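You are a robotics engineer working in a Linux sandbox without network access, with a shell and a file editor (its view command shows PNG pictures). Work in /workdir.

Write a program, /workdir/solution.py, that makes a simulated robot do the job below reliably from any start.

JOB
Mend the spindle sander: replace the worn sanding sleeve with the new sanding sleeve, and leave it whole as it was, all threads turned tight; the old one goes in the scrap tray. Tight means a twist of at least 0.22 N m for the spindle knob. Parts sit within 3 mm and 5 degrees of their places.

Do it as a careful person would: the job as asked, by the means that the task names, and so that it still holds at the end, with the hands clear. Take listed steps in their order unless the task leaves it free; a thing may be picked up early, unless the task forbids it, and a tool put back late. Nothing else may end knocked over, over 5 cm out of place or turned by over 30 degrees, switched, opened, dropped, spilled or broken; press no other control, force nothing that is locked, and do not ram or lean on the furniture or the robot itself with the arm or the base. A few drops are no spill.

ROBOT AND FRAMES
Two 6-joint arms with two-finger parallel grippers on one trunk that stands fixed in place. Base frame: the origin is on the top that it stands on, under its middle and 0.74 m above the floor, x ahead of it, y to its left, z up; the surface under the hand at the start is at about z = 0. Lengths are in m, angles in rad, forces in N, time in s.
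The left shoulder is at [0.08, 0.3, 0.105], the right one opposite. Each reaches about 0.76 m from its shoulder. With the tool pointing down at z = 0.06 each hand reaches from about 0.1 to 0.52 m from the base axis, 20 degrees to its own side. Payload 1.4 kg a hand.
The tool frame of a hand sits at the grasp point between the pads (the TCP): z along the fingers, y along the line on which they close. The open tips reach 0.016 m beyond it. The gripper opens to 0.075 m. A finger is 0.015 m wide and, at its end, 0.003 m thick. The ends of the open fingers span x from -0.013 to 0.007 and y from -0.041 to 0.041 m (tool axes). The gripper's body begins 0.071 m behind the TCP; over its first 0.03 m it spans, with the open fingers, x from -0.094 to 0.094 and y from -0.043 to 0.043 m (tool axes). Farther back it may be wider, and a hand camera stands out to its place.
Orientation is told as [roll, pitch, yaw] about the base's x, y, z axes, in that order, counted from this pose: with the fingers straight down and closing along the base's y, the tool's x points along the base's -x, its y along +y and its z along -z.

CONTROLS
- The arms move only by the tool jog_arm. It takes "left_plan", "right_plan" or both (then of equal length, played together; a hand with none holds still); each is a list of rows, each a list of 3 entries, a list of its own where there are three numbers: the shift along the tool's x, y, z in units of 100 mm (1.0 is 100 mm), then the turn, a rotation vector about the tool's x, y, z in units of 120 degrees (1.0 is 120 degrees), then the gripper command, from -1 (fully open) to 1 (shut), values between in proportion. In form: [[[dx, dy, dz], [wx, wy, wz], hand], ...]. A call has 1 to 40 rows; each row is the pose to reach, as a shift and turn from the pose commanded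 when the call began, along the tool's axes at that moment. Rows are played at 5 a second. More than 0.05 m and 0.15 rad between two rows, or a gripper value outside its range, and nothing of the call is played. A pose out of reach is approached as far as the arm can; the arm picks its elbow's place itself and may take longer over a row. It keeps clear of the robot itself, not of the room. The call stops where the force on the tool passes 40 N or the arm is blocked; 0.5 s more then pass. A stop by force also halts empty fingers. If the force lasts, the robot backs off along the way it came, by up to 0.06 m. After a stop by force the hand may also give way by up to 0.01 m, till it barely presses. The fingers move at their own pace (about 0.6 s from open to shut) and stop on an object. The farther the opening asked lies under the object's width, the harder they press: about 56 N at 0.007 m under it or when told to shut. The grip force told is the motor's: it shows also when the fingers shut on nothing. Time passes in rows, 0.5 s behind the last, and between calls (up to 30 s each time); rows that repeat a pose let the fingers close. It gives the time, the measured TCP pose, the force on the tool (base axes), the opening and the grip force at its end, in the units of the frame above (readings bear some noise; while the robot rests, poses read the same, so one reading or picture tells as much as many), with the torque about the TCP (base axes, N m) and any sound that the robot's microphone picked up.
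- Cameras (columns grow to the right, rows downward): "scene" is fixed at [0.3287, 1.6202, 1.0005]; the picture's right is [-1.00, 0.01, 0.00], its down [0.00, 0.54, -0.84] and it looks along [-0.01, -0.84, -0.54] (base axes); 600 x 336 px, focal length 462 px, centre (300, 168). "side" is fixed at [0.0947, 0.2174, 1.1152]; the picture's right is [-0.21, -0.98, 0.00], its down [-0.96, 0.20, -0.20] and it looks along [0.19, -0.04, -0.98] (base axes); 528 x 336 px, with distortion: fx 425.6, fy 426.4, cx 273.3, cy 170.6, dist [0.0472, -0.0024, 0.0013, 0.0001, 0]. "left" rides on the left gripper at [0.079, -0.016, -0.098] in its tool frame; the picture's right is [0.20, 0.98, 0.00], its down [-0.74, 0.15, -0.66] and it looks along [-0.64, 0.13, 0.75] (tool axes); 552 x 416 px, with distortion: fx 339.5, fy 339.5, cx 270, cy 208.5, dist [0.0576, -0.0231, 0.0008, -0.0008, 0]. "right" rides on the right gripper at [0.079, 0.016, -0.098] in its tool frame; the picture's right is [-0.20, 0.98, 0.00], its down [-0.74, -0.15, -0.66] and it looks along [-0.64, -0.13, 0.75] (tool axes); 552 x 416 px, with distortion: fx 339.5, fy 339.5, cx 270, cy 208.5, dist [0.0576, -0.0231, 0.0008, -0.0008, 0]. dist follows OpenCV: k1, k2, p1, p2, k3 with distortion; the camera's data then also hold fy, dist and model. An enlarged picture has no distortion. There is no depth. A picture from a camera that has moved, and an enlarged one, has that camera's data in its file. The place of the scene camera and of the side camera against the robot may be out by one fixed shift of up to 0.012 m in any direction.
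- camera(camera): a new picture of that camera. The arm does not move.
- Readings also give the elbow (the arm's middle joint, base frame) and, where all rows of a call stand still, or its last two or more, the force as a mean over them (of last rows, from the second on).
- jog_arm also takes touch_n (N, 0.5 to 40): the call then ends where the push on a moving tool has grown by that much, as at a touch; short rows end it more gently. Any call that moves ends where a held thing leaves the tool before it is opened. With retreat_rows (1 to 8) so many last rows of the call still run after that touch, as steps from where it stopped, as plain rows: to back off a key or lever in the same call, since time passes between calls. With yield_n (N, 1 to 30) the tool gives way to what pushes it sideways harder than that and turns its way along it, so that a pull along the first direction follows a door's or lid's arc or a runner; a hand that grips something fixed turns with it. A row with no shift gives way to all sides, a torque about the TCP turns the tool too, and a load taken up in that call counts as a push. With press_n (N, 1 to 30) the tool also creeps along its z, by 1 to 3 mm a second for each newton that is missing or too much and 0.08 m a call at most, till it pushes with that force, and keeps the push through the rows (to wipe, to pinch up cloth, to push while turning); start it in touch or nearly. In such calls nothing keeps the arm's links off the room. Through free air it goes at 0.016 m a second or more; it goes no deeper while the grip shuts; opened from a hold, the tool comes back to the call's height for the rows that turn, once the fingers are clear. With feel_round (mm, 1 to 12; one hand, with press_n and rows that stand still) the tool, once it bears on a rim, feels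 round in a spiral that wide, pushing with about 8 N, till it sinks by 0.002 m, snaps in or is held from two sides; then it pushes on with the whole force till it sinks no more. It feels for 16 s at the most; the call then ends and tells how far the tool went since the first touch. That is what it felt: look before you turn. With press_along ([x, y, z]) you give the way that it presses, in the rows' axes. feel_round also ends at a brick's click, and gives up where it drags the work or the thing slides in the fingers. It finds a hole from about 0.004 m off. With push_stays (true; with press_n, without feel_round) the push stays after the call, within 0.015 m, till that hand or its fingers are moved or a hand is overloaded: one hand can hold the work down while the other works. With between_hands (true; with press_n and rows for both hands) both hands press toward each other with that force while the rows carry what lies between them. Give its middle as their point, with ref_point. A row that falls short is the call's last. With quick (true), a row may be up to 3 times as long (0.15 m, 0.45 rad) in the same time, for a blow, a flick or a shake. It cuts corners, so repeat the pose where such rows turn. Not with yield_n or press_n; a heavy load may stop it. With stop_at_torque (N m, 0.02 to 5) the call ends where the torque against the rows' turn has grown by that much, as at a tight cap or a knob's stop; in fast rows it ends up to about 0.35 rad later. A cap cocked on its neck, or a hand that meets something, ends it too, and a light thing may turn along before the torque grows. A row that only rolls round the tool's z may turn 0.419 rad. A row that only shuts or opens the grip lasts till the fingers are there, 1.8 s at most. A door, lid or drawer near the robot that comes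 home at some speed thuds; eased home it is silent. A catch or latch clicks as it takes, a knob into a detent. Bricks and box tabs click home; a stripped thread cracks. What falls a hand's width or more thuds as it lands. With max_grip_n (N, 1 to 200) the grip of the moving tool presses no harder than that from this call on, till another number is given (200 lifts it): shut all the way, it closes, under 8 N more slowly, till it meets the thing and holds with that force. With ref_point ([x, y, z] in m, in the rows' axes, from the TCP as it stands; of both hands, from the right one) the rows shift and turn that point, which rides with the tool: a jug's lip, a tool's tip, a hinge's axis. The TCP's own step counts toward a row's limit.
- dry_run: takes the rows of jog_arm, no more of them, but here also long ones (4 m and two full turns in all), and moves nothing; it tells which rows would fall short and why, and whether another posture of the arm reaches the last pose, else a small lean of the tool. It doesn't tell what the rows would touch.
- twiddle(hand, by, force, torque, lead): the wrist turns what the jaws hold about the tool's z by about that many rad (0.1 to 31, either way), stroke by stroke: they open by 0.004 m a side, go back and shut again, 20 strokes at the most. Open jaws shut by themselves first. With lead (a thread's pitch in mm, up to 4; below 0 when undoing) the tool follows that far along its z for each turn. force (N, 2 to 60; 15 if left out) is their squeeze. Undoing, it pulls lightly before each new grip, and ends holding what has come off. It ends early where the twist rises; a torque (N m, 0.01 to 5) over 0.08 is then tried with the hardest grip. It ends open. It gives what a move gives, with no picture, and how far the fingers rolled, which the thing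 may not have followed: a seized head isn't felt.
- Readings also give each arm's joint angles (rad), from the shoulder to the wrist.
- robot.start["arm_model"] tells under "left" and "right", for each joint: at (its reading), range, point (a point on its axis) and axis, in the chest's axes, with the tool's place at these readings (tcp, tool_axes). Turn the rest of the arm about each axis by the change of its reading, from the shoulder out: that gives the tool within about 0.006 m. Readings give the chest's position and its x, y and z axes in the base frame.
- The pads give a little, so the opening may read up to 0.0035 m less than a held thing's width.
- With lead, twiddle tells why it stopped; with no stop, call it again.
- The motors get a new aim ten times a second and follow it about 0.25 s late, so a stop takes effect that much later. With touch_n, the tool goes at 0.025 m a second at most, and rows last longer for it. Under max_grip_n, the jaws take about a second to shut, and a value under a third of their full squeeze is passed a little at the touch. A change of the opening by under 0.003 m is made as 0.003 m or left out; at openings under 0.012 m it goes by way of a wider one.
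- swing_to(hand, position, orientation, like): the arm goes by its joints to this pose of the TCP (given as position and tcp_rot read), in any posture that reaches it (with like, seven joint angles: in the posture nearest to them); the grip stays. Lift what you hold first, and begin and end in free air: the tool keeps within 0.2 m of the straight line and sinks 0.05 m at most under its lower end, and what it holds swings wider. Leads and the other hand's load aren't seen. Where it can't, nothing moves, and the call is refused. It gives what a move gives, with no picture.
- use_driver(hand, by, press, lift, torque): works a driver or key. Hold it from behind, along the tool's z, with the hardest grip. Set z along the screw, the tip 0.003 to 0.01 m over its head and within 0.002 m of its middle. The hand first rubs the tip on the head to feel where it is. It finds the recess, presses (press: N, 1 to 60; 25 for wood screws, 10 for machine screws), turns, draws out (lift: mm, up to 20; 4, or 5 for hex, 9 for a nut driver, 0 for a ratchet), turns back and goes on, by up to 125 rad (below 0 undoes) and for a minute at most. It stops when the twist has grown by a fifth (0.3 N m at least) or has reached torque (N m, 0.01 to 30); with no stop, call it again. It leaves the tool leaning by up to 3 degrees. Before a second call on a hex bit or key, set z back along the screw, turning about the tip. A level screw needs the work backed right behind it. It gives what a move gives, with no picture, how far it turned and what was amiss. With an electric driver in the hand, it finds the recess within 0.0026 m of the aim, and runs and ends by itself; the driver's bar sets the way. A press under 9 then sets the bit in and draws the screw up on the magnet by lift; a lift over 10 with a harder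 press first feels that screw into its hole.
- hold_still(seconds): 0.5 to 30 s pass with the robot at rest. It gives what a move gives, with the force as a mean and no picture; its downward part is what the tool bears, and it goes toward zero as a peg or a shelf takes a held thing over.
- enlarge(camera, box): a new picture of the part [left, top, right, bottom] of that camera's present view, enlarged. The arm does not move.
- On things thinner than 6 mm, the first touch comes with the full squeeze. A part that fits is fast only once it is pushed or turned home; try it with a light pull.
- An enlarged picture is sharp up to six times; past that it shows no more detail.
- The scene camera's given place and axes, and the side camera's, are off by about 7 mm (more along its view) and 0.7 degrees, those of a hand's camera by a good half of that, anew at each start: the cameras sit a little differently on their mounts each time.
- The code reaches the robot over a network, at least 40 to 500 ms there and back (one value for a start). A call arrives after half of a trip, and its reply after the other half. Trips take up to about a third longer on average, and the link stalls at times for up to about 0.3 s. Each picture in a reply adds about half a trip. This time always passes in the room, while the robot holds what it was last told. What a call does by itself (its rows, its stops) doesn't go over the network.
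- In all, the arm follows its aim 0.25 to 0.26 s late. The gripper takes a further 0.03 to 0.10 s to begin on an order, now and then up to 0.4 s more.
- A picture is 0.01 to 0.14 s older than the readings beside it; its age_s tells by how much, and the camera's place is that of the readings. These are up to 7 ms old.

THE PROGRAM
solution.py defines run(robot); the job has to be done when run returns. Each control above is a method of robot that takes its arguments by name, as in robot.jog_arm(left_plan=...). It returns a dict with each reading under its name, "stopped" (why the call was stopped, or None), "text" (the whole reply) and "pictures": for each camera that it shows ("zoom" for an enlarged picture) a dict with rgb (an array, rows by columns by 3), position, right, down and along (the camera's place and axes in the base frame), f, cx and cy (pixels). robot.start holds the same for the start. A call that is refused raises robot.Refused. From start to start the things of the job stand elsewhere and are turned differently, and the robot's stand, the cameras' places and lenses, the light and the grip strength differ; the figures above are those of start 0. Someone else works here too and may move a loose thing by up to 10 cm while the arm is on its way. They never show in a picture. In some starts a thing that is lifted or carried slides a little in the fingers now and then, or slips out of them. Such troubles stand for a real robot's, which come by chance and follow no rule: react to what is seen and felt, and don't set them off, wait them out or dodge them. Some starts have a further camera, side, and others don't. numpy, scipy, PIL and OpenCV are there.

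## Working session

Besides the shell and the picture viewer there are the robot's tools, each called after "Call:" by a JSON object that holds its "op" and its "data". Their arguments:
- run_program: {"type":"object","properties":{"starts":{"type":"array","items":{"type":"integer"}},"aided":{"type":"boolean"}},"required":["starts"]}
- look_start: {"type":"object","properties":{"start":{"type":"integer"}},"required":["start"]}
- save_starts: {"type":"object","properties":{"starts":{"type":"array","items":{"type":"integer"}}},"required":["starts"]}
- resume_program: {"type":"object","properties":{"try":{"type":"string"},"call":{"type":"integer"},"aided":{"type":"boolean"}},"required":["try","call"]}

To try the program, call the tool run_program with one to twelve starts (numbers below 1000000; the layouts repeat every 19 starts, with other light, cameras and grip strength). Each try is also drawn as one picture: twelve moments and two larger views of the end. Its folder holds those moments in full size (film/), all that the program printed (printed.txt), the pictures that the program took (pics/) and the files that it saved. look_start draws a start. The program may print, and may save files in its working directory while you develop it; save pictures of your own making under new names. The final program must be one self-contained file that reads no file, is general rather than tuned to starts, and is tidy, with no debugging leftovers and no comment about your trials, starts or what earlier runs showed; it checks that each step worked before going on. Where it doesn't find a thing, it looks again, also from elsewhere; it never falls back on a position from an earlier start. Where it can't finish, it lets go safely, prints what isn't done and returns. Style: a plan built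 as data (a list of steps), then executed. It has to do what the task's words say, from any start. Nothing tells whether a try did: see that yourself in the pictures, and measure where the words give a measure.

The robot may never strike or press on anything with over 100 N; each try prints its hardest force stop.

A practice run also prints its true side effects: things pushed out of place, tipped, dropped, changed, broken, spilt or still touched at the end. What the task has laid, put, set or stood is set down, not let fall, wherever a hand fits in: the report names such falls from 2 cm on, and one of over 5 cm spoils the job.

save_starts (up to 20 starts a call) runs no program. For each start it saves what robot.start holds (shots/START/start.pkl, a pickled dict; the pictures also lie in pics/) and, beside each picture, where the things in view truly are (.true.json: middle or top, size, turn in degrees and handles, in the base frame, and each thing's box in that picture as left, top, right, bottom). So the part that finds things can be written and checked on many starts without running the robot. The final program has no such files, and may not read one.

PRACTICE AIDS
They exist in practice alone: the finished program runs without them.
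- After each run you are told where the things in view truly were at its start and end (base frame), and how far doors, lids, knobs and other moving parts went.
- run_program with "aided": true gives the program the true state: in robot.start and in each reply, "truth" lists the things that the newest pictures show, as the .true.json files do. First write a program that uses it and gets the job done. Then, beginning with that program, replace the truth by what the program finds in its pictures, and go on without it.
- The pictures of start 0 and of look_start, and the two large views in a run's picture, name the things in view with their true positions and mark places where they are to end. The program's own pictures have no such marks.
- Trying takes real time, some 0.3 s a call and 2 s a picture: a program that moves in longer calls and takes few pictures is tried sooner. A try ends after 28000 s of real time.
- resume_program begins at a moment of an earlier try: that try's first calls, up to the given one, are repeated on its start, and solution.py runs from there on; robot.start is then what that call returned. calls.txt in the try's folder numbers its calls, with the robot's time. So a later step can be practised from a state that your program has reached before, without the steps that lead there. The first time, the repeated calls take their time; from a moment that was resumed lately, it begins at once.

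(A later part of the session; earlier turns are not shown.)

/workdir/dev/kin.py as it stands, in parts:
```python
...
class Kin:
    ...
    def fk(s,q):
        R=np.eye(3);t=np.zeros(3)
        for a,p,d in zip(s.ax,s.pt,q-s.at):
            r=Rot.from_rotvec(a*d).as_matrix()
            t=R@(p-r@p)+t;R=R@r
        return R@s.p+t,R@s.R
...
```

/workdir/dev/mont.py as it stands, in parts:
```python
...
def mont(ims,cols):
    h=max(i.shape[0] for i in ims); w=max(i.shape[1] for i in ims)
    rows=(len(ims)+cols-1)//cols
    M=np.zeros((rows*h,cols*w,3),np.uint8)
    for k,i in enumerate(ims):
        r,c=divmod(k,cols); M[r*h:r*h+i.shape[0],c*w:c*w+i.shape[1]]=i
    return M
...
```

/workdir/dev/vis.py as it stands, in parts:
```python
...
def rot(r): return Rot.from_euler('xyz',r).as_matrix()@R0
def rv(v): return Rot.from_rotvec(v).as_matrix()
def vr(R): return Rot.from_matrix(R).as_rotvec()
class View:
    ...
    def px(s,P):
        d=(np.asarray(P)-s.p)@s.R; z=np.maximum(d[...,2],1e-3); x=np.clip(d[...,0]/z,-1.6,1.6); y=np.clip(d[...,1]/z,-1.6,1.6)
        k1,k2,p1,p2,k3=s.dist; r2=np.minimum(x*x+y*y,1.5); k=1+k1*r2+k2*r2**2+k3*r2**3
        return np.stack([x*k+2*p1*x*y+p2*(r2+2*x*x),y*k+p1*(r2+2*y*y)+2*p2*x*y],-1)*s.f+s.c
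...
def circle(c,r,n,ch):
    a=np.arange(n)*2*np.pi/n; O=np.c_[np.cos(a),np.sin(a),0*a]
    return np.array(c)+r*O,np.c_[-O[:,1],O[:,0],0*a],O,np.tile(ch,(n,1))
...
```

View /workdir/dev/v.png

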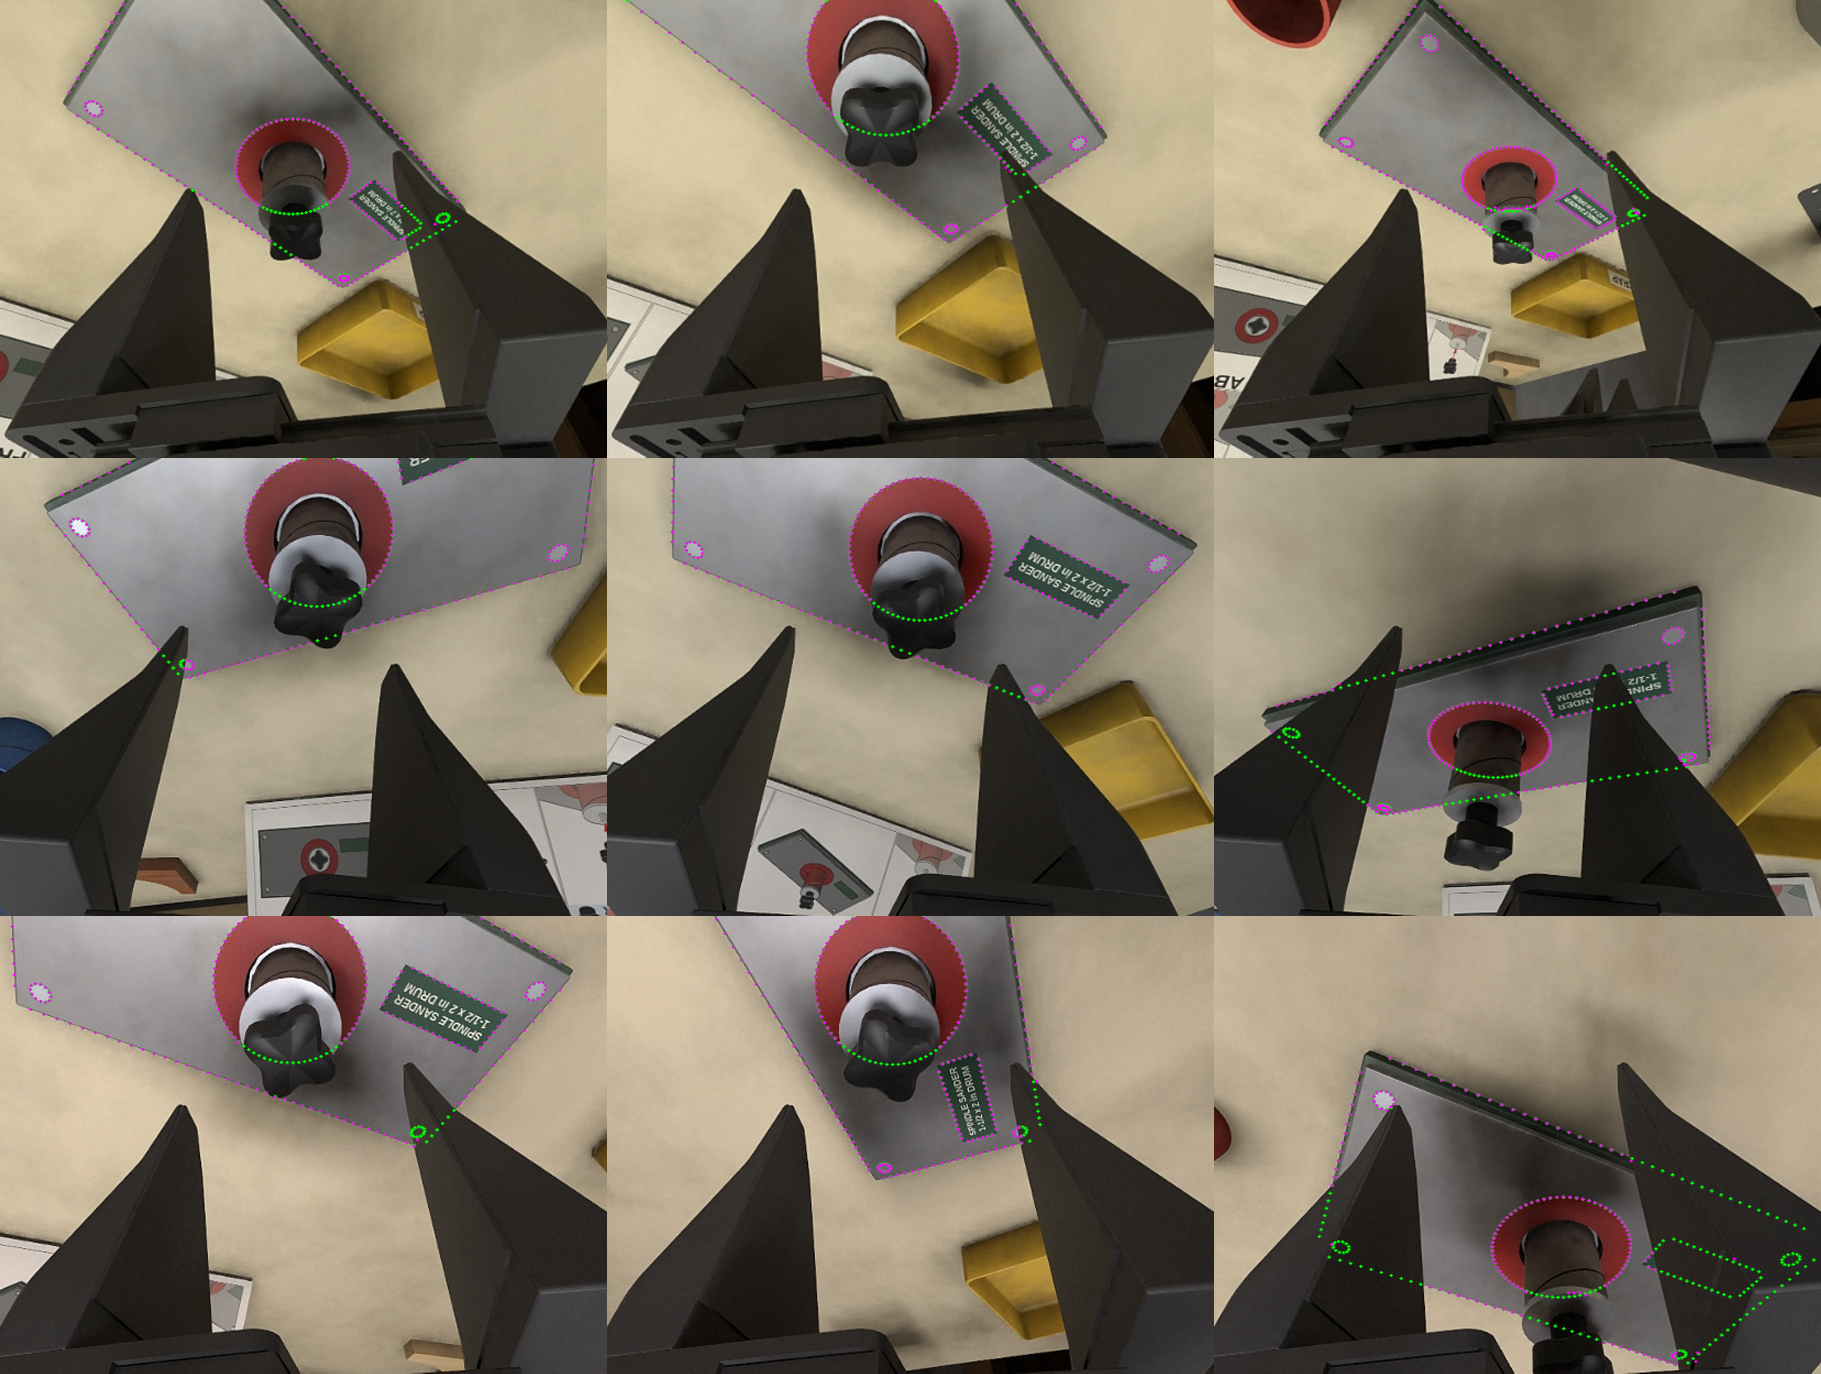

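```bash
cd /workdir/dev; cat > cal.py <<'E'
from vis import *; import pickle
from kin import Kin
g,D=pickle.load(open('ba3.pkl','rb'))
for run in ('004_start8','004_start7','004_start6'):
    L=pickle.load(open(f'../runs/{run}/log.pkl','rb')); s=L[0][2]
    d=[x for x in D if x[0]==run]; h=d[0][2]; k=Kin(s['arm_model'][h],np.array(s['chest position'])); S=d[0][5]
    Q=[np.array(x[4][h+'_joint angles'])[k.idx] for x in d]
    print('fk vs reading',np.max([np.abs(k.fk(q)[0]-x[4][h+'_position']) for q,x in zip(Q,d)],0))
    mounts=[(rot(x[4][h+'_tcp_rot']).T@(x[3].p+S-x[4][h+'_position']),rot(x[4][h+'_tcp_rot']).T@x[3].R) for x in d]
    mp=np.mean([m[0] for m in mounts],0); mR=Rot.from_matrix([m[1] for m in mounts]).mean().as_matrix()
    print('mount',mp,np.std([m[0] for m in mounts],0),mR.T.ravel())
    def grav(q):
        # lever of the tool about each joint
        R=np.eye(3);t=np.zeros(3);out=[];pts=[]
        for a,p,dq in zip(k.ax,k.pt,q-k.at):
            out.append((R@a,R@p+t)); r=rv(a*dq); t=R@(p-r@p)+t;R=R@r
        tip=R@k.p+t-0.12*(R@k.R)[:,2]
        return np.array([a@np.cross(tip-p,[0,0,-1]) for a,p in out])
    GQ=[grav(q) for q in Q]
    for name,sg in (('offsets',[0.05]*6+[0.004]*3+[0.007]*3+[1e-6]*6+[1e-6]*4),('+sag',[0.05]*6+[0.004]*3+[0.007]*3+[0.05]*6+[1e-6]*4),('+sag+base',[0.05]*6+[0.004]*3+[0.007]*3+[0.05]*6+[0.01]*4)):
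        sg=np.array(sg)
        def res(x):
            o=[]
            for q,gq,e in zip(Q,GQ,d):
                p0,R0_=k.fk(q); p1,R1=k.fk(q+x[:6]+x[12:18]*gq)
                dR=R1@R0_.T; cp=p1+dR@(e[3].p+S-p0)+R1@x[6:9]; cR=R1@rv(x[9:12])@R1.T@dR@e[3].R
                W=rv([0,0,x[21]]); 
                tp=W@e[6].p+S+x[18:21]; tR=W@e[6].R
                lever=cR@(mR.T@(-mp)); 
                o.append(np.r_[((cp+lever)-(tp+tR@(mR.T@(-mp))))*1e3,np.degrees(vr(cR@tR.T))])
            return np.array(o)
        r=least_squares(lambda x:np.r_[(res(x)/[.4,.4,.4,.1,.1,.1]).ravel(),x/sg],np.zeros(22),x_scale=sg,loss='soft_l1'); x=r.x
        print(run,name,'rms',res(x).std(0),'max',abs(res(x)).max(0)); print('   q',np.degrees(x[:6]),'cam',x[6:9]*1e3,np.degrees(x[9:12]),'sag',x[12:18],x[18:])
E
python3 cal.py
```

```text
fk vs reading [0.0007 0.0005 0.0004]
mount [ 0.0794  0.0164 -0.0984] [0.0003 0.0004 0.0002] [-0.2016  0.9795  0.0022 -0.7387 -0.1505 -0.657  -0.6431 -0.1341  0.7539]
004_start8 offsets rms [1.8043 1.7728 1.2424 0.214  0.1601 0.1077] max [5.4886 5.387  3.9652 0.5835 0.5547 0.2039]
   q [ 1.3914 -1.0264  0.6539 -2.4547 -0.6644 -3.7173] cam [ 0.6892  1.2456 -0.4356] [-0.4453  0.2301 -0.1252] sag [-0.  0. -0.  0. -0. -0.] [0. 0. 0. 0.]
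004_start8 +sag rms [1.6678 1.7699 0.7423 0.2687 0.1187 0.1063] max [5.0769 5.4913 2.3982 0.7688 0.4035 0.1949]
   q [ 1.4137 -2.532   2.1059 -2.1578 -0.669  -3.6961] cam [-0.5404  0.9517  0.37  ] [-0.4541  0.3041 -0.1221] sag [ 0.      0.0683 -0.1027  0.107  -0.0341 -0.0005] [0. 0. 0. 0.]
004_start8 +sag+base rms [0.5921 0.4143 0.5563 0.1567 0.1038 0.1151] max [1.3674 0.8385 2.4305 0.6423 0.4133 0.2772]
   q [-0.1479 -0.7396  1.0661 -3.56   -0.6566 -5.4488] cam [-0.8327  0.4477 -7.0782] [-0.5755  0.5517 -0.0734] sag [ 0.      0.0255 -0.0105  0.0952  0.0191 -0.0001] [ 0.012  -0.0021  0.0005  0.0026]
fk vs reading [0.0005 0.0005 0.0003]
mount [ 0.0792 -0.0161 -0.0982] [0.0003 0.0003 0.0002] [ 0.2038  0.979  -0.0003 -0.7387  0.1536 -0.6563 -0.6424  0.134   0.7545]
004_start7 offsets rms [1.3191 2.2441 2.2884 0.1836 0.1593 0.1172] max [3.9231 7.5026 7.2129 0.5488 0.5033 0.3309]
   q [ 0.2236 -2.3918  1.0093 -1.5946 -2.4215 -0.3551] cam [5.2083 0.5174 7.0716] [-0.3252 -0.4289  0.0153] sag [-0.  0.  0.  0. -0. -0.] [ 0. -0.  0. -0.]
004_start7 +sag rms [1.0392 2.3097 1.7647 0.1708 0.1613 0.1158] max [3.8732 7.6282 5.8483 0.6069 0.5438 0.3286]
   q [ 0.1139 -3.5163  3.4178 -2.4868 -2.4988 -0.4385] cam [ 4.98   -0.186   1.0946] [-0.397  -0.3238  0.0386] sag [ 0.      0.0876 -0.0851  0.2046 -0.0127 -0.0007] [ 0. -0.  0. -0.]
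004_start7 +sag+base rms [0.3087 0.3347 0.3013 0.1284 0.0826 0.1137] max [0.7207 0.8906 0.8934 0.5986 0.3699 0.3202]
   q [-0.4367 -0.9008 -0.1203 -2.9041 -2.3725 -1.0435] cam [3.6634 1.1919 0.0603] [-0.2176  0.147  -0.0314] sag [-0.      0.0407  0.0011  0.0443  0.0357 -0.0004] [ 0.0124 -0.0028  0.0023 -0.0001]
fk vs reading [0.0006 0.0006 0.0005]
mount [ 0.0794  0.0166 -0.0984] [0.0003 0.0004 0.0002] [-0.2019  0.9794  0.0017 -0.7387 -0.1512 -0.6569 -0.6431 -0.1339  0.754 ]
004_start6 offsets rms [0.8283 0.6298 0.4381 0.1667 0.1716 0.1186] max [2.6222 1.3626 1.9948 0.5848 0.549  0.3518]
   q [-0.6731 -0.2941 -0.5876  0.8365 -0.7081  2.2375] cam [-6.0157 -0.8655 11.1971] [-0.2747 -0.304   0.0716] sag [-0.  0.  0.  0. -0. -0.] [-0.  0.  0. -0.]
004_start6 +sag rms [0.5718 0.5415 0.466  0.1682 0.1237 0.1191] max [2.3378 1.3368 2.1249 0.5861 0.5253 0.3569]
   q [-0.6817 -1.1128 -0.0589  0.4273 -0.7053  2.237 ] cam [-5.8544 -0.7921  8.7692] [-0.2538  0.1502  0.0721] sag [ 0.      0.0446  0.005   0.1594  0.1535 -0.0007] [-0.  0.  0. -0.]
004_start6 +sag+base rms [0.4646 0.4509 0.4481 0.166  0.1288 0.1173] max [1.6228 1.3144 2.095  0.587  0.5128 0.334 ]
   q [-0.4992 -1.0073  0.4265  0.0779 -0.7575  2.5016] cam [-6.1249 -0.526   2.0723] [-0.2092 -0.0913  0.0398] sag [ 0.      0.0372 -0.0031  0.0814  0.0615 -0.0007] [-0.001   0.0007  0.0055 -0.001 ]
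```

Call:
{"op": "save_starts", "data": {"starts": [19,20,21,22,23,24,25,26,27,28,29,30,31,32,33,34,35,36,37,38]}}

```text
shots/19: start.pkl, pics/000_scene.true.json, pics/000_right.true.json, pics/000_left.true.json, pics/000_side.true.json
shots/20: start.pkl, pics/000_scene.true.json, pics/000_right.true.json, pics/000_left.true.json, pics/000_side.true.json
shots/21: start.pkl, pics/000_scene.true.json, pics/000_right.true.json, pics/000_left.true.json, pics/000_side.true.json
shots/22: start.pkl, pics/000_scene.true.json, pics/000_right.true.json, pics/000_left.true.json, pics/000_side.true.json
shots/23: start.pkl, pics/000_scene.true.json, pics/000_right.true.json, pics/000_left.true.json, pics/000_side.true.json
shots/24: start.pkl, pics/000_scene.true.json, pics/000_right.true.json, pics/000_left.true.json, pics/000_side.true.json
shots/25: start.pkl, pics/000_scene.true.json, pics/000_right.true.json, pics/000_left.true.json, pics/000_side.true.json
shots/26: start.pkl, pics/000_scene.true.json, pics/000_right.true.json, pics/000_left.true.json, pics/000_side.true.json
shots/27: start.pkl, pics/000_scene.true.json, pics/000_right.true.json, pics/000_left.true.json, pics/000_side.true.json
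shots/28: start.pkl, pics/000_scene.true.json, pics/000_right.true.json, pics/000_left.true.json, pics/000_side.true.json
shots/29: start.pkl, pics/000_scene.true.json, pics/000_right.true.json, pics/000_left.true.json, pics/000_side.true.json
shots/30: start.pkl, pics/000_scene.true.json, pics/000_right.true.json, pics/000_left.true.json, pics/000_side.true.json
shots/31: start.pkl, pics/000_scene.true.json, pics/000_right.true.json, pics/000_left.true.json, pics/000_side.true.json
shots/32: start.pkl, pics/000_scene.true.json, pics/000_right.true.json, pics/000_left.true.json, pics/000_side.true.json
shots/33: start.pkl, pics/000_scene.true.json, pics/000_right.true.json, pics/000_left.true.json, pics/000_side.true.json
shots/34: start.pkl, pics/000_scene.true.json, pics/000_right.true.json, pics/000_left.true.json, pics/000_side.true.json
shots/35: start.pkl, pics/000_scene.true.json, pics/000_right.true.json, pics/000_left.true.json, pics/000_side.true.json
shots/36: start.pkl, pics/000_scene.true.json, pics/000_right.true.json, pics/000_left.true.json, pics/000_side.true.json
shots/37: start.pkl, pics/000_scene.true.json, pics/000_right.true.json, pics/000_left.true.json, pics/000_side.true.json
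shots/38: start.pkl, pics/000_scene.true.json, pics/000_right.true.json, pics/000_left.true.json, pics/000_side.true.json
```

Call:
{"op": "save_starts", "data": {"starts": [39,40,41,42,43,44,45,46,47,48,49,50,51,52,53,54,55,56,57,58]}}

```text
shots/39: start.pkl, pics/000_scene.true.json, pics/000_right.true.json, pics/000_left.true.json, pics/000_side.true.json
shots/40: start.pkl, pics/000_scene.true.json, pics/000_right.true.json, pics/000_left.true.json, pics/000_side.true.json
shots/41: start.pkl, pics/000_scene.true.json, pics/000_right.true.json, pics/000_left.true.json, pics/000_side.true.json
shots/42: start.pkl, pics/000_scene.true.json, pics/000_right.true.json, pics/000_left.true.json, pics/000_side.true.json
shots/43: start.pkl, pics/000_scene.true.json, pics/000_right.true.json, pics/000_left.true.json, pics/000_side.true.json
shots/44: start.pkl, pics/000_scene.true.json, pics/000_right.true.json, pics/000_left.true.json, pics/000_side.true.json
shots/45: start.pkl, pics/000_scene.true.json, pics/000_right.true.json, pics/000_left.true.json, pics/000_side.true.json
shots/46: start.pkl, pics/000_scene.true.json, pics/000_right.true.json, pics/000_left.true.json, pics/000_side.true.json
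shots/47: start.pkl, pics/000_scene.true.json, pics/000_right.true.json, pics/000_left.true.json, pics/000_side.true.json
shots/48: start.pkl, pics/000_scene.true.json, pics/000_right.true.json, pics/000_left.true.json, pics/000_side.true.json
shots/49: start.pkl, pics/000_scene.true.json, pics/000_right.true.json, pics/000_left.true.json, pics/000_side.true.json
shots/50: start.pkl, pics/000_scene.true.json, pics/000_right.true.json, pics/000_left.true.json, pics/000_side.true.json
shots/51: start.pkl, pics/000_scene.true.json, pics/000_right.true.json, pics/000_left.true.json, pics/000_side.true.json
shots/52: start.pkl, pics/000_scene.true.json, pics/000_right.true.json, pics/000_left.true.json, pics/000_side.true.json
shots/53: start.pkl, pics/000_scene.true.json, pics/000_right.true.json, pics/000_left.true.json, pics/000_side.true.json
shots/54: start.pkl, pics/000_scene.true.json, pics/000_right.true.json, pics/000_left.true.json, pics/000_side.true.json
shots/55: start.pkl, pics/000_scene.true.json, pics/000_right.true.json, pics/000_left.true.json, pics/000_side.true.json
shots/56: start.pkl, pics/000_scene.true.json, pics/000_right.true.json, pics/000_left.true.json, pics/000_side.true.json
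shots/57: start.pkl, pics/000_scene.true.json, pics/000_right.true.json, pics/000_left.true.json, pics/000_side.true.json
shots/58: start.pkl, pics/000_scene.true.json, pics/000_right.true.json, pics/000_left.true.json, pics/000_side.true.json
```

```bash
cd /workdir/dev; cat > t.py <<'E'
from vis import *; from lm import *
ims=[]
for i in range(0,59):
    s=pickle.load(open(f'../shots/{i}/start.pkl','rb'))
    print(i,list(s['pictures']),s['pictures']['left']['f'],s['pictures']['left']['rgb'].shape,s['pictures']['left']['cx'],s['pictures']['left'].get('dist'),s['pictures']['scene']['position'],s['left_position'],s['left_gripper_width'])
for i in (2,3,6):
    s=pickle.load(open(f'../shots/{i}/start.pkl','rb'))
    for h in('left','right'):
        v=View(s['pictures'][h]); R=rot(s[h+'_tcp_rot']); p=np.array(s[h+'_position'])
        im=cv2.resize(v.rgb[100:330,100:450,::-1],None,fx=2.5,fy=2.5,interpolation=cv2.INTER_CUBIC); im=(255*(im/255.)**0.6).astype(np.uint8)
        for y in(-0.041,-0.0375,0.0375,0.041):
            for x in(-0.013,0,0.007):
              for z in (0.016,0):
                u=(v.px(p+R@[x,y,z])+0.5-100)*2.5; cv2.circle(im,tuple(u.astype(int)),2,(0,255,0) if z else (0,0,255),-1)
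        ims.append(im)
cv2.imwrite('v.png',mont(ims,2))
E
python3 t.py
```

```text
0 ['scene', 'right', 'left', 'side'] 339.5 (416, 552, 3) 270.0 [ 0.0576 -0.0231  0.0008 -0.0008  0.    ] [0.3287 1.6202 1.0005] [0.3969, 0.2967, 0.114] 0.075
1 ['scene', 'right', 'left', 'side'] 339.5 (416, 552, 3) 270.0 [ 0.0576 -0.0231  0.0008 -0.0008  0.    ] [-0.1218  0.6084  0.6246] [0.3975, 0.2967, 0.1059] 0.075
2 ['scene', 'right', 'left', 'side'] 339.5 (416, 552, 3) 270.0 [ 0.0576 -0.0231  0.0008 -0.0008  0.    ] [-0.3123 -0.4267  0.6196] [0.3971, 0.2972, 0.1146] 0.0751
3 ['scene', 'right', 'left', 'side'] 339.5 (416, 552, 3) 270.0 [ 0.0576 -0.0231  0.0008 -0.0008  0.    ] [-0.359  -0.7734  0.8063] [0.3983, 0.2966, 0.1129] 0.075
4 ['scene', 'right', 'left', 'side'] 339.5 (416, 552, 3) 270.0 [ 0.0576 -0.0231  0.0008 -0.0008  0.    ] [-0.4382  0.4513  0.6951] [0.3974, 0.2966, 0.1136] 0.075
5 ['scene', 'right', 'left', 'side'] 339.5 (416, 552, 3) 270.0 [ 0.0576 -0.0231  0.0008 -0.0008  0.    ] [-0.2065 -0.4775  0.8666] [0.3988, 0.2969, 0.1182] 0.075
6 ['scene', 'right', 'left', 'side'] 339.5 (416, 552, 3) 270.0 [ 0.0576 -0.0231  0.0008 -0.0008  0.    ] [0.0017 0.581  0.8098] [0.3977, 0.2968, 0.1113] 0.0749
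7 ['scene', 'right', 'left', 'side'] 339.5 (416, 552, 3) 270.0 [ 0.0576 -0.0231  0.0008 -0.0008  0.    ] [-0.2967 -0.4869  1.139 ] [0.3955, 0.2971, 0.1152] 0.075
8 ['scene', 'right', 'left', 'side'] 339.5 (416, 552, 3) 270.0 [ 0.0576 -0.0231  0.0008 -0.0008  0.    ] [-0.189   0.6444  1.0591] [0.3966, 0.2971, 0.117] 0.0749
9 ['scene', 'right', 'left', 'side'] 339.5 (416, 552, 3) 270.0 [ 0.0576 -0.0231  0.0008 -0.0008  0.    ] [0.164  0.5153 0.8613] [0.396, 0.2967, 0.1139] 0.075
10 ['scene', 'right', 'left', 'side'] 339.5 (416, 552, 3) 270.0 [ 0.0576 -0.0231  0.0008 -0.0008  0.    ] [-0.0136  0.7728  1.0655] [0.3959, 0.2971, 0.1203] 0.075
11 ['scene', 'right', 'left', 'side'] 339.5 (416, 552, 3) 270.0 [ 0.0576 -0.0231  0.0008 -0.0008  0.    ] [0.3105 0.9384 0.6854] [0.3976, 0.2966, 0.1136] 0.0751
12 ['scene', 'right', 'left', 'side'] 339.5 (416, 552, 3) 270.0 [ 0.0576 -0.0231  0.0008 -0.0008  0.    ] [-0.311   0.244   0.6858] [0.3069, 0.2973, 0.1173] 0.0751
13 ['scene', 'right', 'left', 'side'] 339.5 (416, 552, 3) 270.0 [ 0.0576 -0.0231  0.0008 -0.0008  0.    ] [0.4369 0.5766 0.7756] [0.3966, 0.297, 0.1137] 0.075
14 ['scene', 'right', 'left', 'side'] 339.5 (416, 552, 3) 270.0 [ 0.0576 -0.0231  0.0008 -0.0008  0.    ] [-0.2853  0.7219  0.9727] [0.3972, 0.2965, 0.1133] 0.075
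15 ['scene', 'right', 'left', 'side'] 339.5 (416, 552, 3) 270.0 [ 0.0576 -0.0231  0.0008 -0.0008  0.    ] [-0.6459  0.6352  0.8156] [0.3985, 0.2969, 0.1141] 0.075
16 ['scene', 'right', 'left', 'side'] 339.5 (416, 552, 3) 270.0 [ 0.0576 -0.0231  0.0008 -0.0008  0.    ] [-0.3706  0.8015  1.4192] [0.3975, 0.2969, 0.1068] 0.075
17 ['scene', 'right', 'left', 'side'] 339.5 (416, 552, 3) 270.0 [ 0.0576 -0.0231  0.0008 -0.0008  0.    ] [-0.2298  0.7343  1.1181] [0.3979, 0.2971, 0.1141] 0.075
18 ['scene', 'right', 'left', 'side'] 339.5 (416, 552, 3) 270.0 [ 0.0576 -0.0231  0.0008 -0.0008  0.    ] [-0.3498  0.7226  1.0218] [0.3982, 0.2967, 0.118] 0.0752
19 ['scene', 'right', 'left', 'side'] 339.5 (416, 552, 3) 270.0 [ 0.0576 -0.0231  0.0008 -0.0008  0.    ] [-0.4126 -0.7535  0.8341] [0.3969, 0.297, 0.114] 0.0751
20 ['scene', 'right', 'left', 'side'] 339.5 (416, 552, 3) 270.0 [ 0.0576 -0.0231  0.0008 -0.0008  0.    ] [-0.1332  0.5245  0.7093] [0.3975, 0.2966, 0.1058] 0.0749
21 ['scene', 'right', 'left', 'side'] 339.5 (416, 552, 3) 270.0 [ 0.0576 -0.0231  0.0008 -0.0008  0.    ] [0.5353 0.5703 0.8047] [0.3972, 0.2974, 0.1145] 0.0751
22 ['scene', 'right', 'left', 'side'] 339.5 (416, 552, 3) 270.0 [ 0.0576 -0.0231  0.0008 -0.0008  0.    ] [-0.2999  0.8167  0.8494] [0.3984, 0.2966, 0.1129] 0.0749
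23 ['scene', 'right', 'left', 'side'] 339.5 (416, 552, 3) 270.0 [ 0.0576 -0.0231  0.0008 -0.0008  0.    ] [ 0.2413 -0.4794  0.8599] [0.3971, 0.2968, 0.1133] 0.075
24 ['scene', 'right', 'left', 'side'] 339.5 (416, 552, 3) 270.0 [ 0.0576 -0.0231  0.0008 -0.0008  0.    ] [-0.2789 -0.6     0.7006] [0.3993, 0.297, 0.1181] 0.075
25 ['scene', 'right', 'left', 'side'] 339.5 (416, 552, 3) 270.0 [ 0.0576 -0.0231  0.0008 -0.0008  0.    ] [0.4904 0.8867 1.0299] [0.3979, 0.2971, 0.1114] 0.075
26 ['scene', 'right', 'left', 'side'] 339.5 (416, 552, 3) 270.0 [ 0.0576 -0.0231  0.0008 -0.0008  0.    ] [-0.191  -0.3489  0.819 ] [0.3954, 0.2972, 0.115] 0.0751
27 ['scene', 'right', 'left', 'side'] 339.5 (416, 552, 3) 270.0 [ 0.0576 -0.0231  0.0008 -0.0008  0.    ] [-0.1328  0.6634  1.0735] [0.3966, 0.2975, 0.1169] 0.075
28 ['scene', 'right', 'left', 'side'] 339.5 (416, 552, 3) 270.0 [ 0.0576 -0.0231  0.0008 -0.0008  0.    ] [-0.1601 -0.7789  0.9141] [0.3965, 0.2966, 0.1135] 0.075
29 ['scene', 'right', 'left', 'side'] 339.5 (416, 552, 3) 270.0 [ 0.0576 -0.0231  0.0008 -0.0008  0.    ] [0.0724 0.5615 0.7989] [0.3967, 0.2968, 0.1203] 0.075
30 ['scene', 'right', 'left', 'side'] 339.5 (416, 552, 3) 270.0 [ 0.0576 -0.0231  0.0008 -0.0008  0.    ] [-0.261  -0.3697  0.8535] [0.3983, 0.2967, 0.1136] 0.0749
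31 ['scene', 'right', 'left', 'side'] 339.5 (416, 552, 3) 270.0 [ 0.0576 -0.0231  0.0008 -0.0008  0.    ] [-0.2854  0.1692  0.7551] [0.3069, 0.2974, 0.1173] 0.075
32 ['scene', 'right', 'left', 'side'] 339.5 (416, 552, 3) 270.0 [ 0.0576 -0.0231  0.0008 -0.0008  0.    ] [-0.1246  0.5567  0.6427] [0.3967, 0.2971, 0.1138] 0.0749
33 ['scene', 'right', 'left', 'side'] 339.5 (416, 552, 3) 270.0 [ 0.0576 -0.0231  0.0008 -0.0008  0.    ] [-0.0509  0.3584  0.8906] [0.3972, 0.2965, 0.1133] 0.075
34 ['scene', 'right', 'left', 'side'] 339.5 (416, 552, 3) 270.0 [ 0.0576 -0.0231  0.0008 -0.0008  0.    ] [-0.4563  0.4306  1.1431] [0.3985, 0.2967, 0.1144] 0.075
35 ['scene', 'right', 'left', 'side'] 339.5 (416, 552, 3) 270.0 [ 0.0576 -0.0231  0.0008 -0.0008  0.    ] [-0.0567  0.5453  0.7646] [0.3975, 0.2968, 0.1072] 0.0749
36 ['scene', 'right', 'left', 'side'] 339.5 (416, 552, 3) 270.0 [ 0.0576 -0.0231  0.0008 -0.0008  0.    ] [-0.2443  0.8849  0.9701] [0.3978, 0.2971, 0.114] 0.075
37 ['scene', 'right', 'left', 'side'] 339.5 (416, 552, 3) 270.0 [ 0.0576 -0.0231  0.0008 -0.0008  0.    ] [-0.2964  0.6396  1.1179] [0.3983, 0.2969, 0.1176] 0.075
38 ['scene', 'right', 'left', 'side'] 339.5 (416, 552, 3) 270.0 [ 0.0576 -0.0231  0.0008 -0.0008  0.    ] [0.1275 1.0058 1.1368] [0.3968, 0.2968, 0.114] 0.075
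39 ['scene', 'right', 'left', 'side'] 339.5 (416, 552, 3) 270.0 [ 0.0576 -0.0231  0.0008 -0.0008  0.    ] [-0.2465  0.8554  0.8465] [0.3978, 0.297, 0.1058] 0.075
40 ['scene', 'right', 'left', 'side'] 339.5 (416, 552, 3) 270.0 [ 0.0576 -0.0231  0.0008 -0.0008  0.    ] [0.3281 0.7963 0.6076] [0.3972, 0.2975, 0.1145] 0.075
41 ['scene', 'right', 'left', 'side'] 339.5 (416, 552, 3) 270.0 [ 0.0576 -0.0231  0.0008 -0.0008  0.    ] [-0.2877 -0.7575  0.8938] [0.3983, 0.2963, 0.1132] 0.075
42 ['scene', 'right', 'left', 'side'] 339.5 (416, 552, 3) 270.0 [ 0.0576 -0.0231  0.0008 -0.0008  0.    ] [-0.57    0.6459  1.5471] [0.3973, 0.2968, 0.1137] 0.075
43 ['scene', 'right', 'left', 'side'] 339.5 (416, 552, 3) 270.0 [ 0.0576 -0.0231  0.0008 -0.0008  0.    ] [-0.3303  0.8089  1.0218] [0.399, 0.2971, 0.1182] 0.075
44 ['scene', 'right', 'left', 'side'] 339.5 (416, 552, 3) 270.0 [ 0.0576 -0.0231  0.0008 -0.0008  0.    ] [-0.3104  0.4942  0.6541] [0.3977, 0.297, 0.1116] 0.075
45 ['scene', 'right', 'left', 'side'] 339.5 (416, 552, 3) 270.0 [ 0.0576 -0.0231  0.0008 -0.0008  0.    ] [-0.2245 -0.3653  0.7787] [0.3952, 0.297, 0.1149] 0.0751
46 ['scene', 'right', 'left', 'side'] 339.5 (416, 552, 3) 270.0 [ 0.0576 -0.0231  0.0008 -0.0008  0.    ] [-0.1174  0.6093  0.5855] [0.3967, 0.2974, 0.1171] 0.075
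47 ['scene', 'right', 'left', 'side'] 339.5 (416, 552, 3) 270.0 [ 0.0576 -0.0231  0.0008 -0.0008  0.    ] [-0.1213 -0.6357  1.0696] [0.396, 0.2965, 0.1136] 0.0751
48 ['scene', 'right', 'left', 'side'] 339.5 (416, 552, 3) 270.0 [ 0.0576 -0.0231  0.0008 -0.0008  0.    ] [-0.2496 -0.7857  1.482 ] [0.3964, 0.2969, 0.1204] 0.0749
49 ['scene', 'right', 'left', 'side'] 339.5 (416, 552, 3) 270.0 [ 0.0576 -0.0231  0.0008 -0.0008  0.    ] [0.3868 0.9406 0.6632] [0.3979, 0.2968, 0.1134] 0.075
50 ['scene', 'right', 'left', 'side'] 339.5 (416, 552, 3) 270.0 [ 0.0576 -0.0231  0.0008 -0.0008  0.    ] [-0.3256  0.1202  0.7343] [0.3073, 0.2975, 0.1173] 0.0751
51 ['scene', 'right', 'left', 'side'] 339.5 (416, 552, 3) 270.0 [ 0.0576 -0.0231  0.0008 -0.0008  0.    ] [0.682  0.4989 0.731 ] [0.3967, 0.2969, 0.1137] 0.0752
52 ['scene', 'right', 'left', 'side'] 339.5 (416, 552, 3) 270.0 [ 0.0576 -0.0231  0.0008 -0.0008  0.    ] [-0.0864  0.4673  0.8057] [0.3972, 0.2967, 0.1132] 0.0749
53 ['scene', 'right', 'left', 'side'] 339.5 (416, 552, 3) 270.0 [ 0.0576 -0.0231  0.0008 -0.0008  0.    ] [-0.5993  0.6246  0.8876] [0.3988, 0.2968, 0.1143] 0.075
54 ['scene', 'right', 'left', 'side'] 339.5 (416, 552, 3) 270.0 [ 0.0576 -0.0231  0.0008 -0.0008  0.    ] [-0.4238  0.6916  1.4519] [0.3978, 0.2966, 0.1072] 0.0749
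55 ['scene', 'right', 'left', 'side'] 339.5 (416, 552, 3) 270.0 [ 0.0576 -0.0231  0.0008 -0.0008  0.    ] [-0.2716  0.7649  1.0714] [0.3979, 0.2969, 0.1139] 0.075
56 ['scene', 'right', 'left', 'side'] 339.5 (416, 552, 3) 270.0 [ 0.0576 -0.0231  0.0008 -0.0008  0.    ] [-0.2771  0.3224  0.853 ] [0.3986, 0.2968, 0.1177] 0.0749
57 ['scene', 'right', 'left', 'side'] 339.5 (416, 552, 3) 270.0 [ 0.0576 -0.0231  0.0008 -0.0008  0.    ] [-0.0168 -0.4642  0.8602] [0.3971, 0.2968, 0.114] 0.0749
58 ['scene', 'right', 'left', 'side'] 339.5 (416, 552, 3) 270.0 [ 0.0576 -0.0231  0.0008 -0.0008  0.    ] [-0.3248  0.85    1.3987] [0.3971, 0.2969, 0.1057] 0.0749
```

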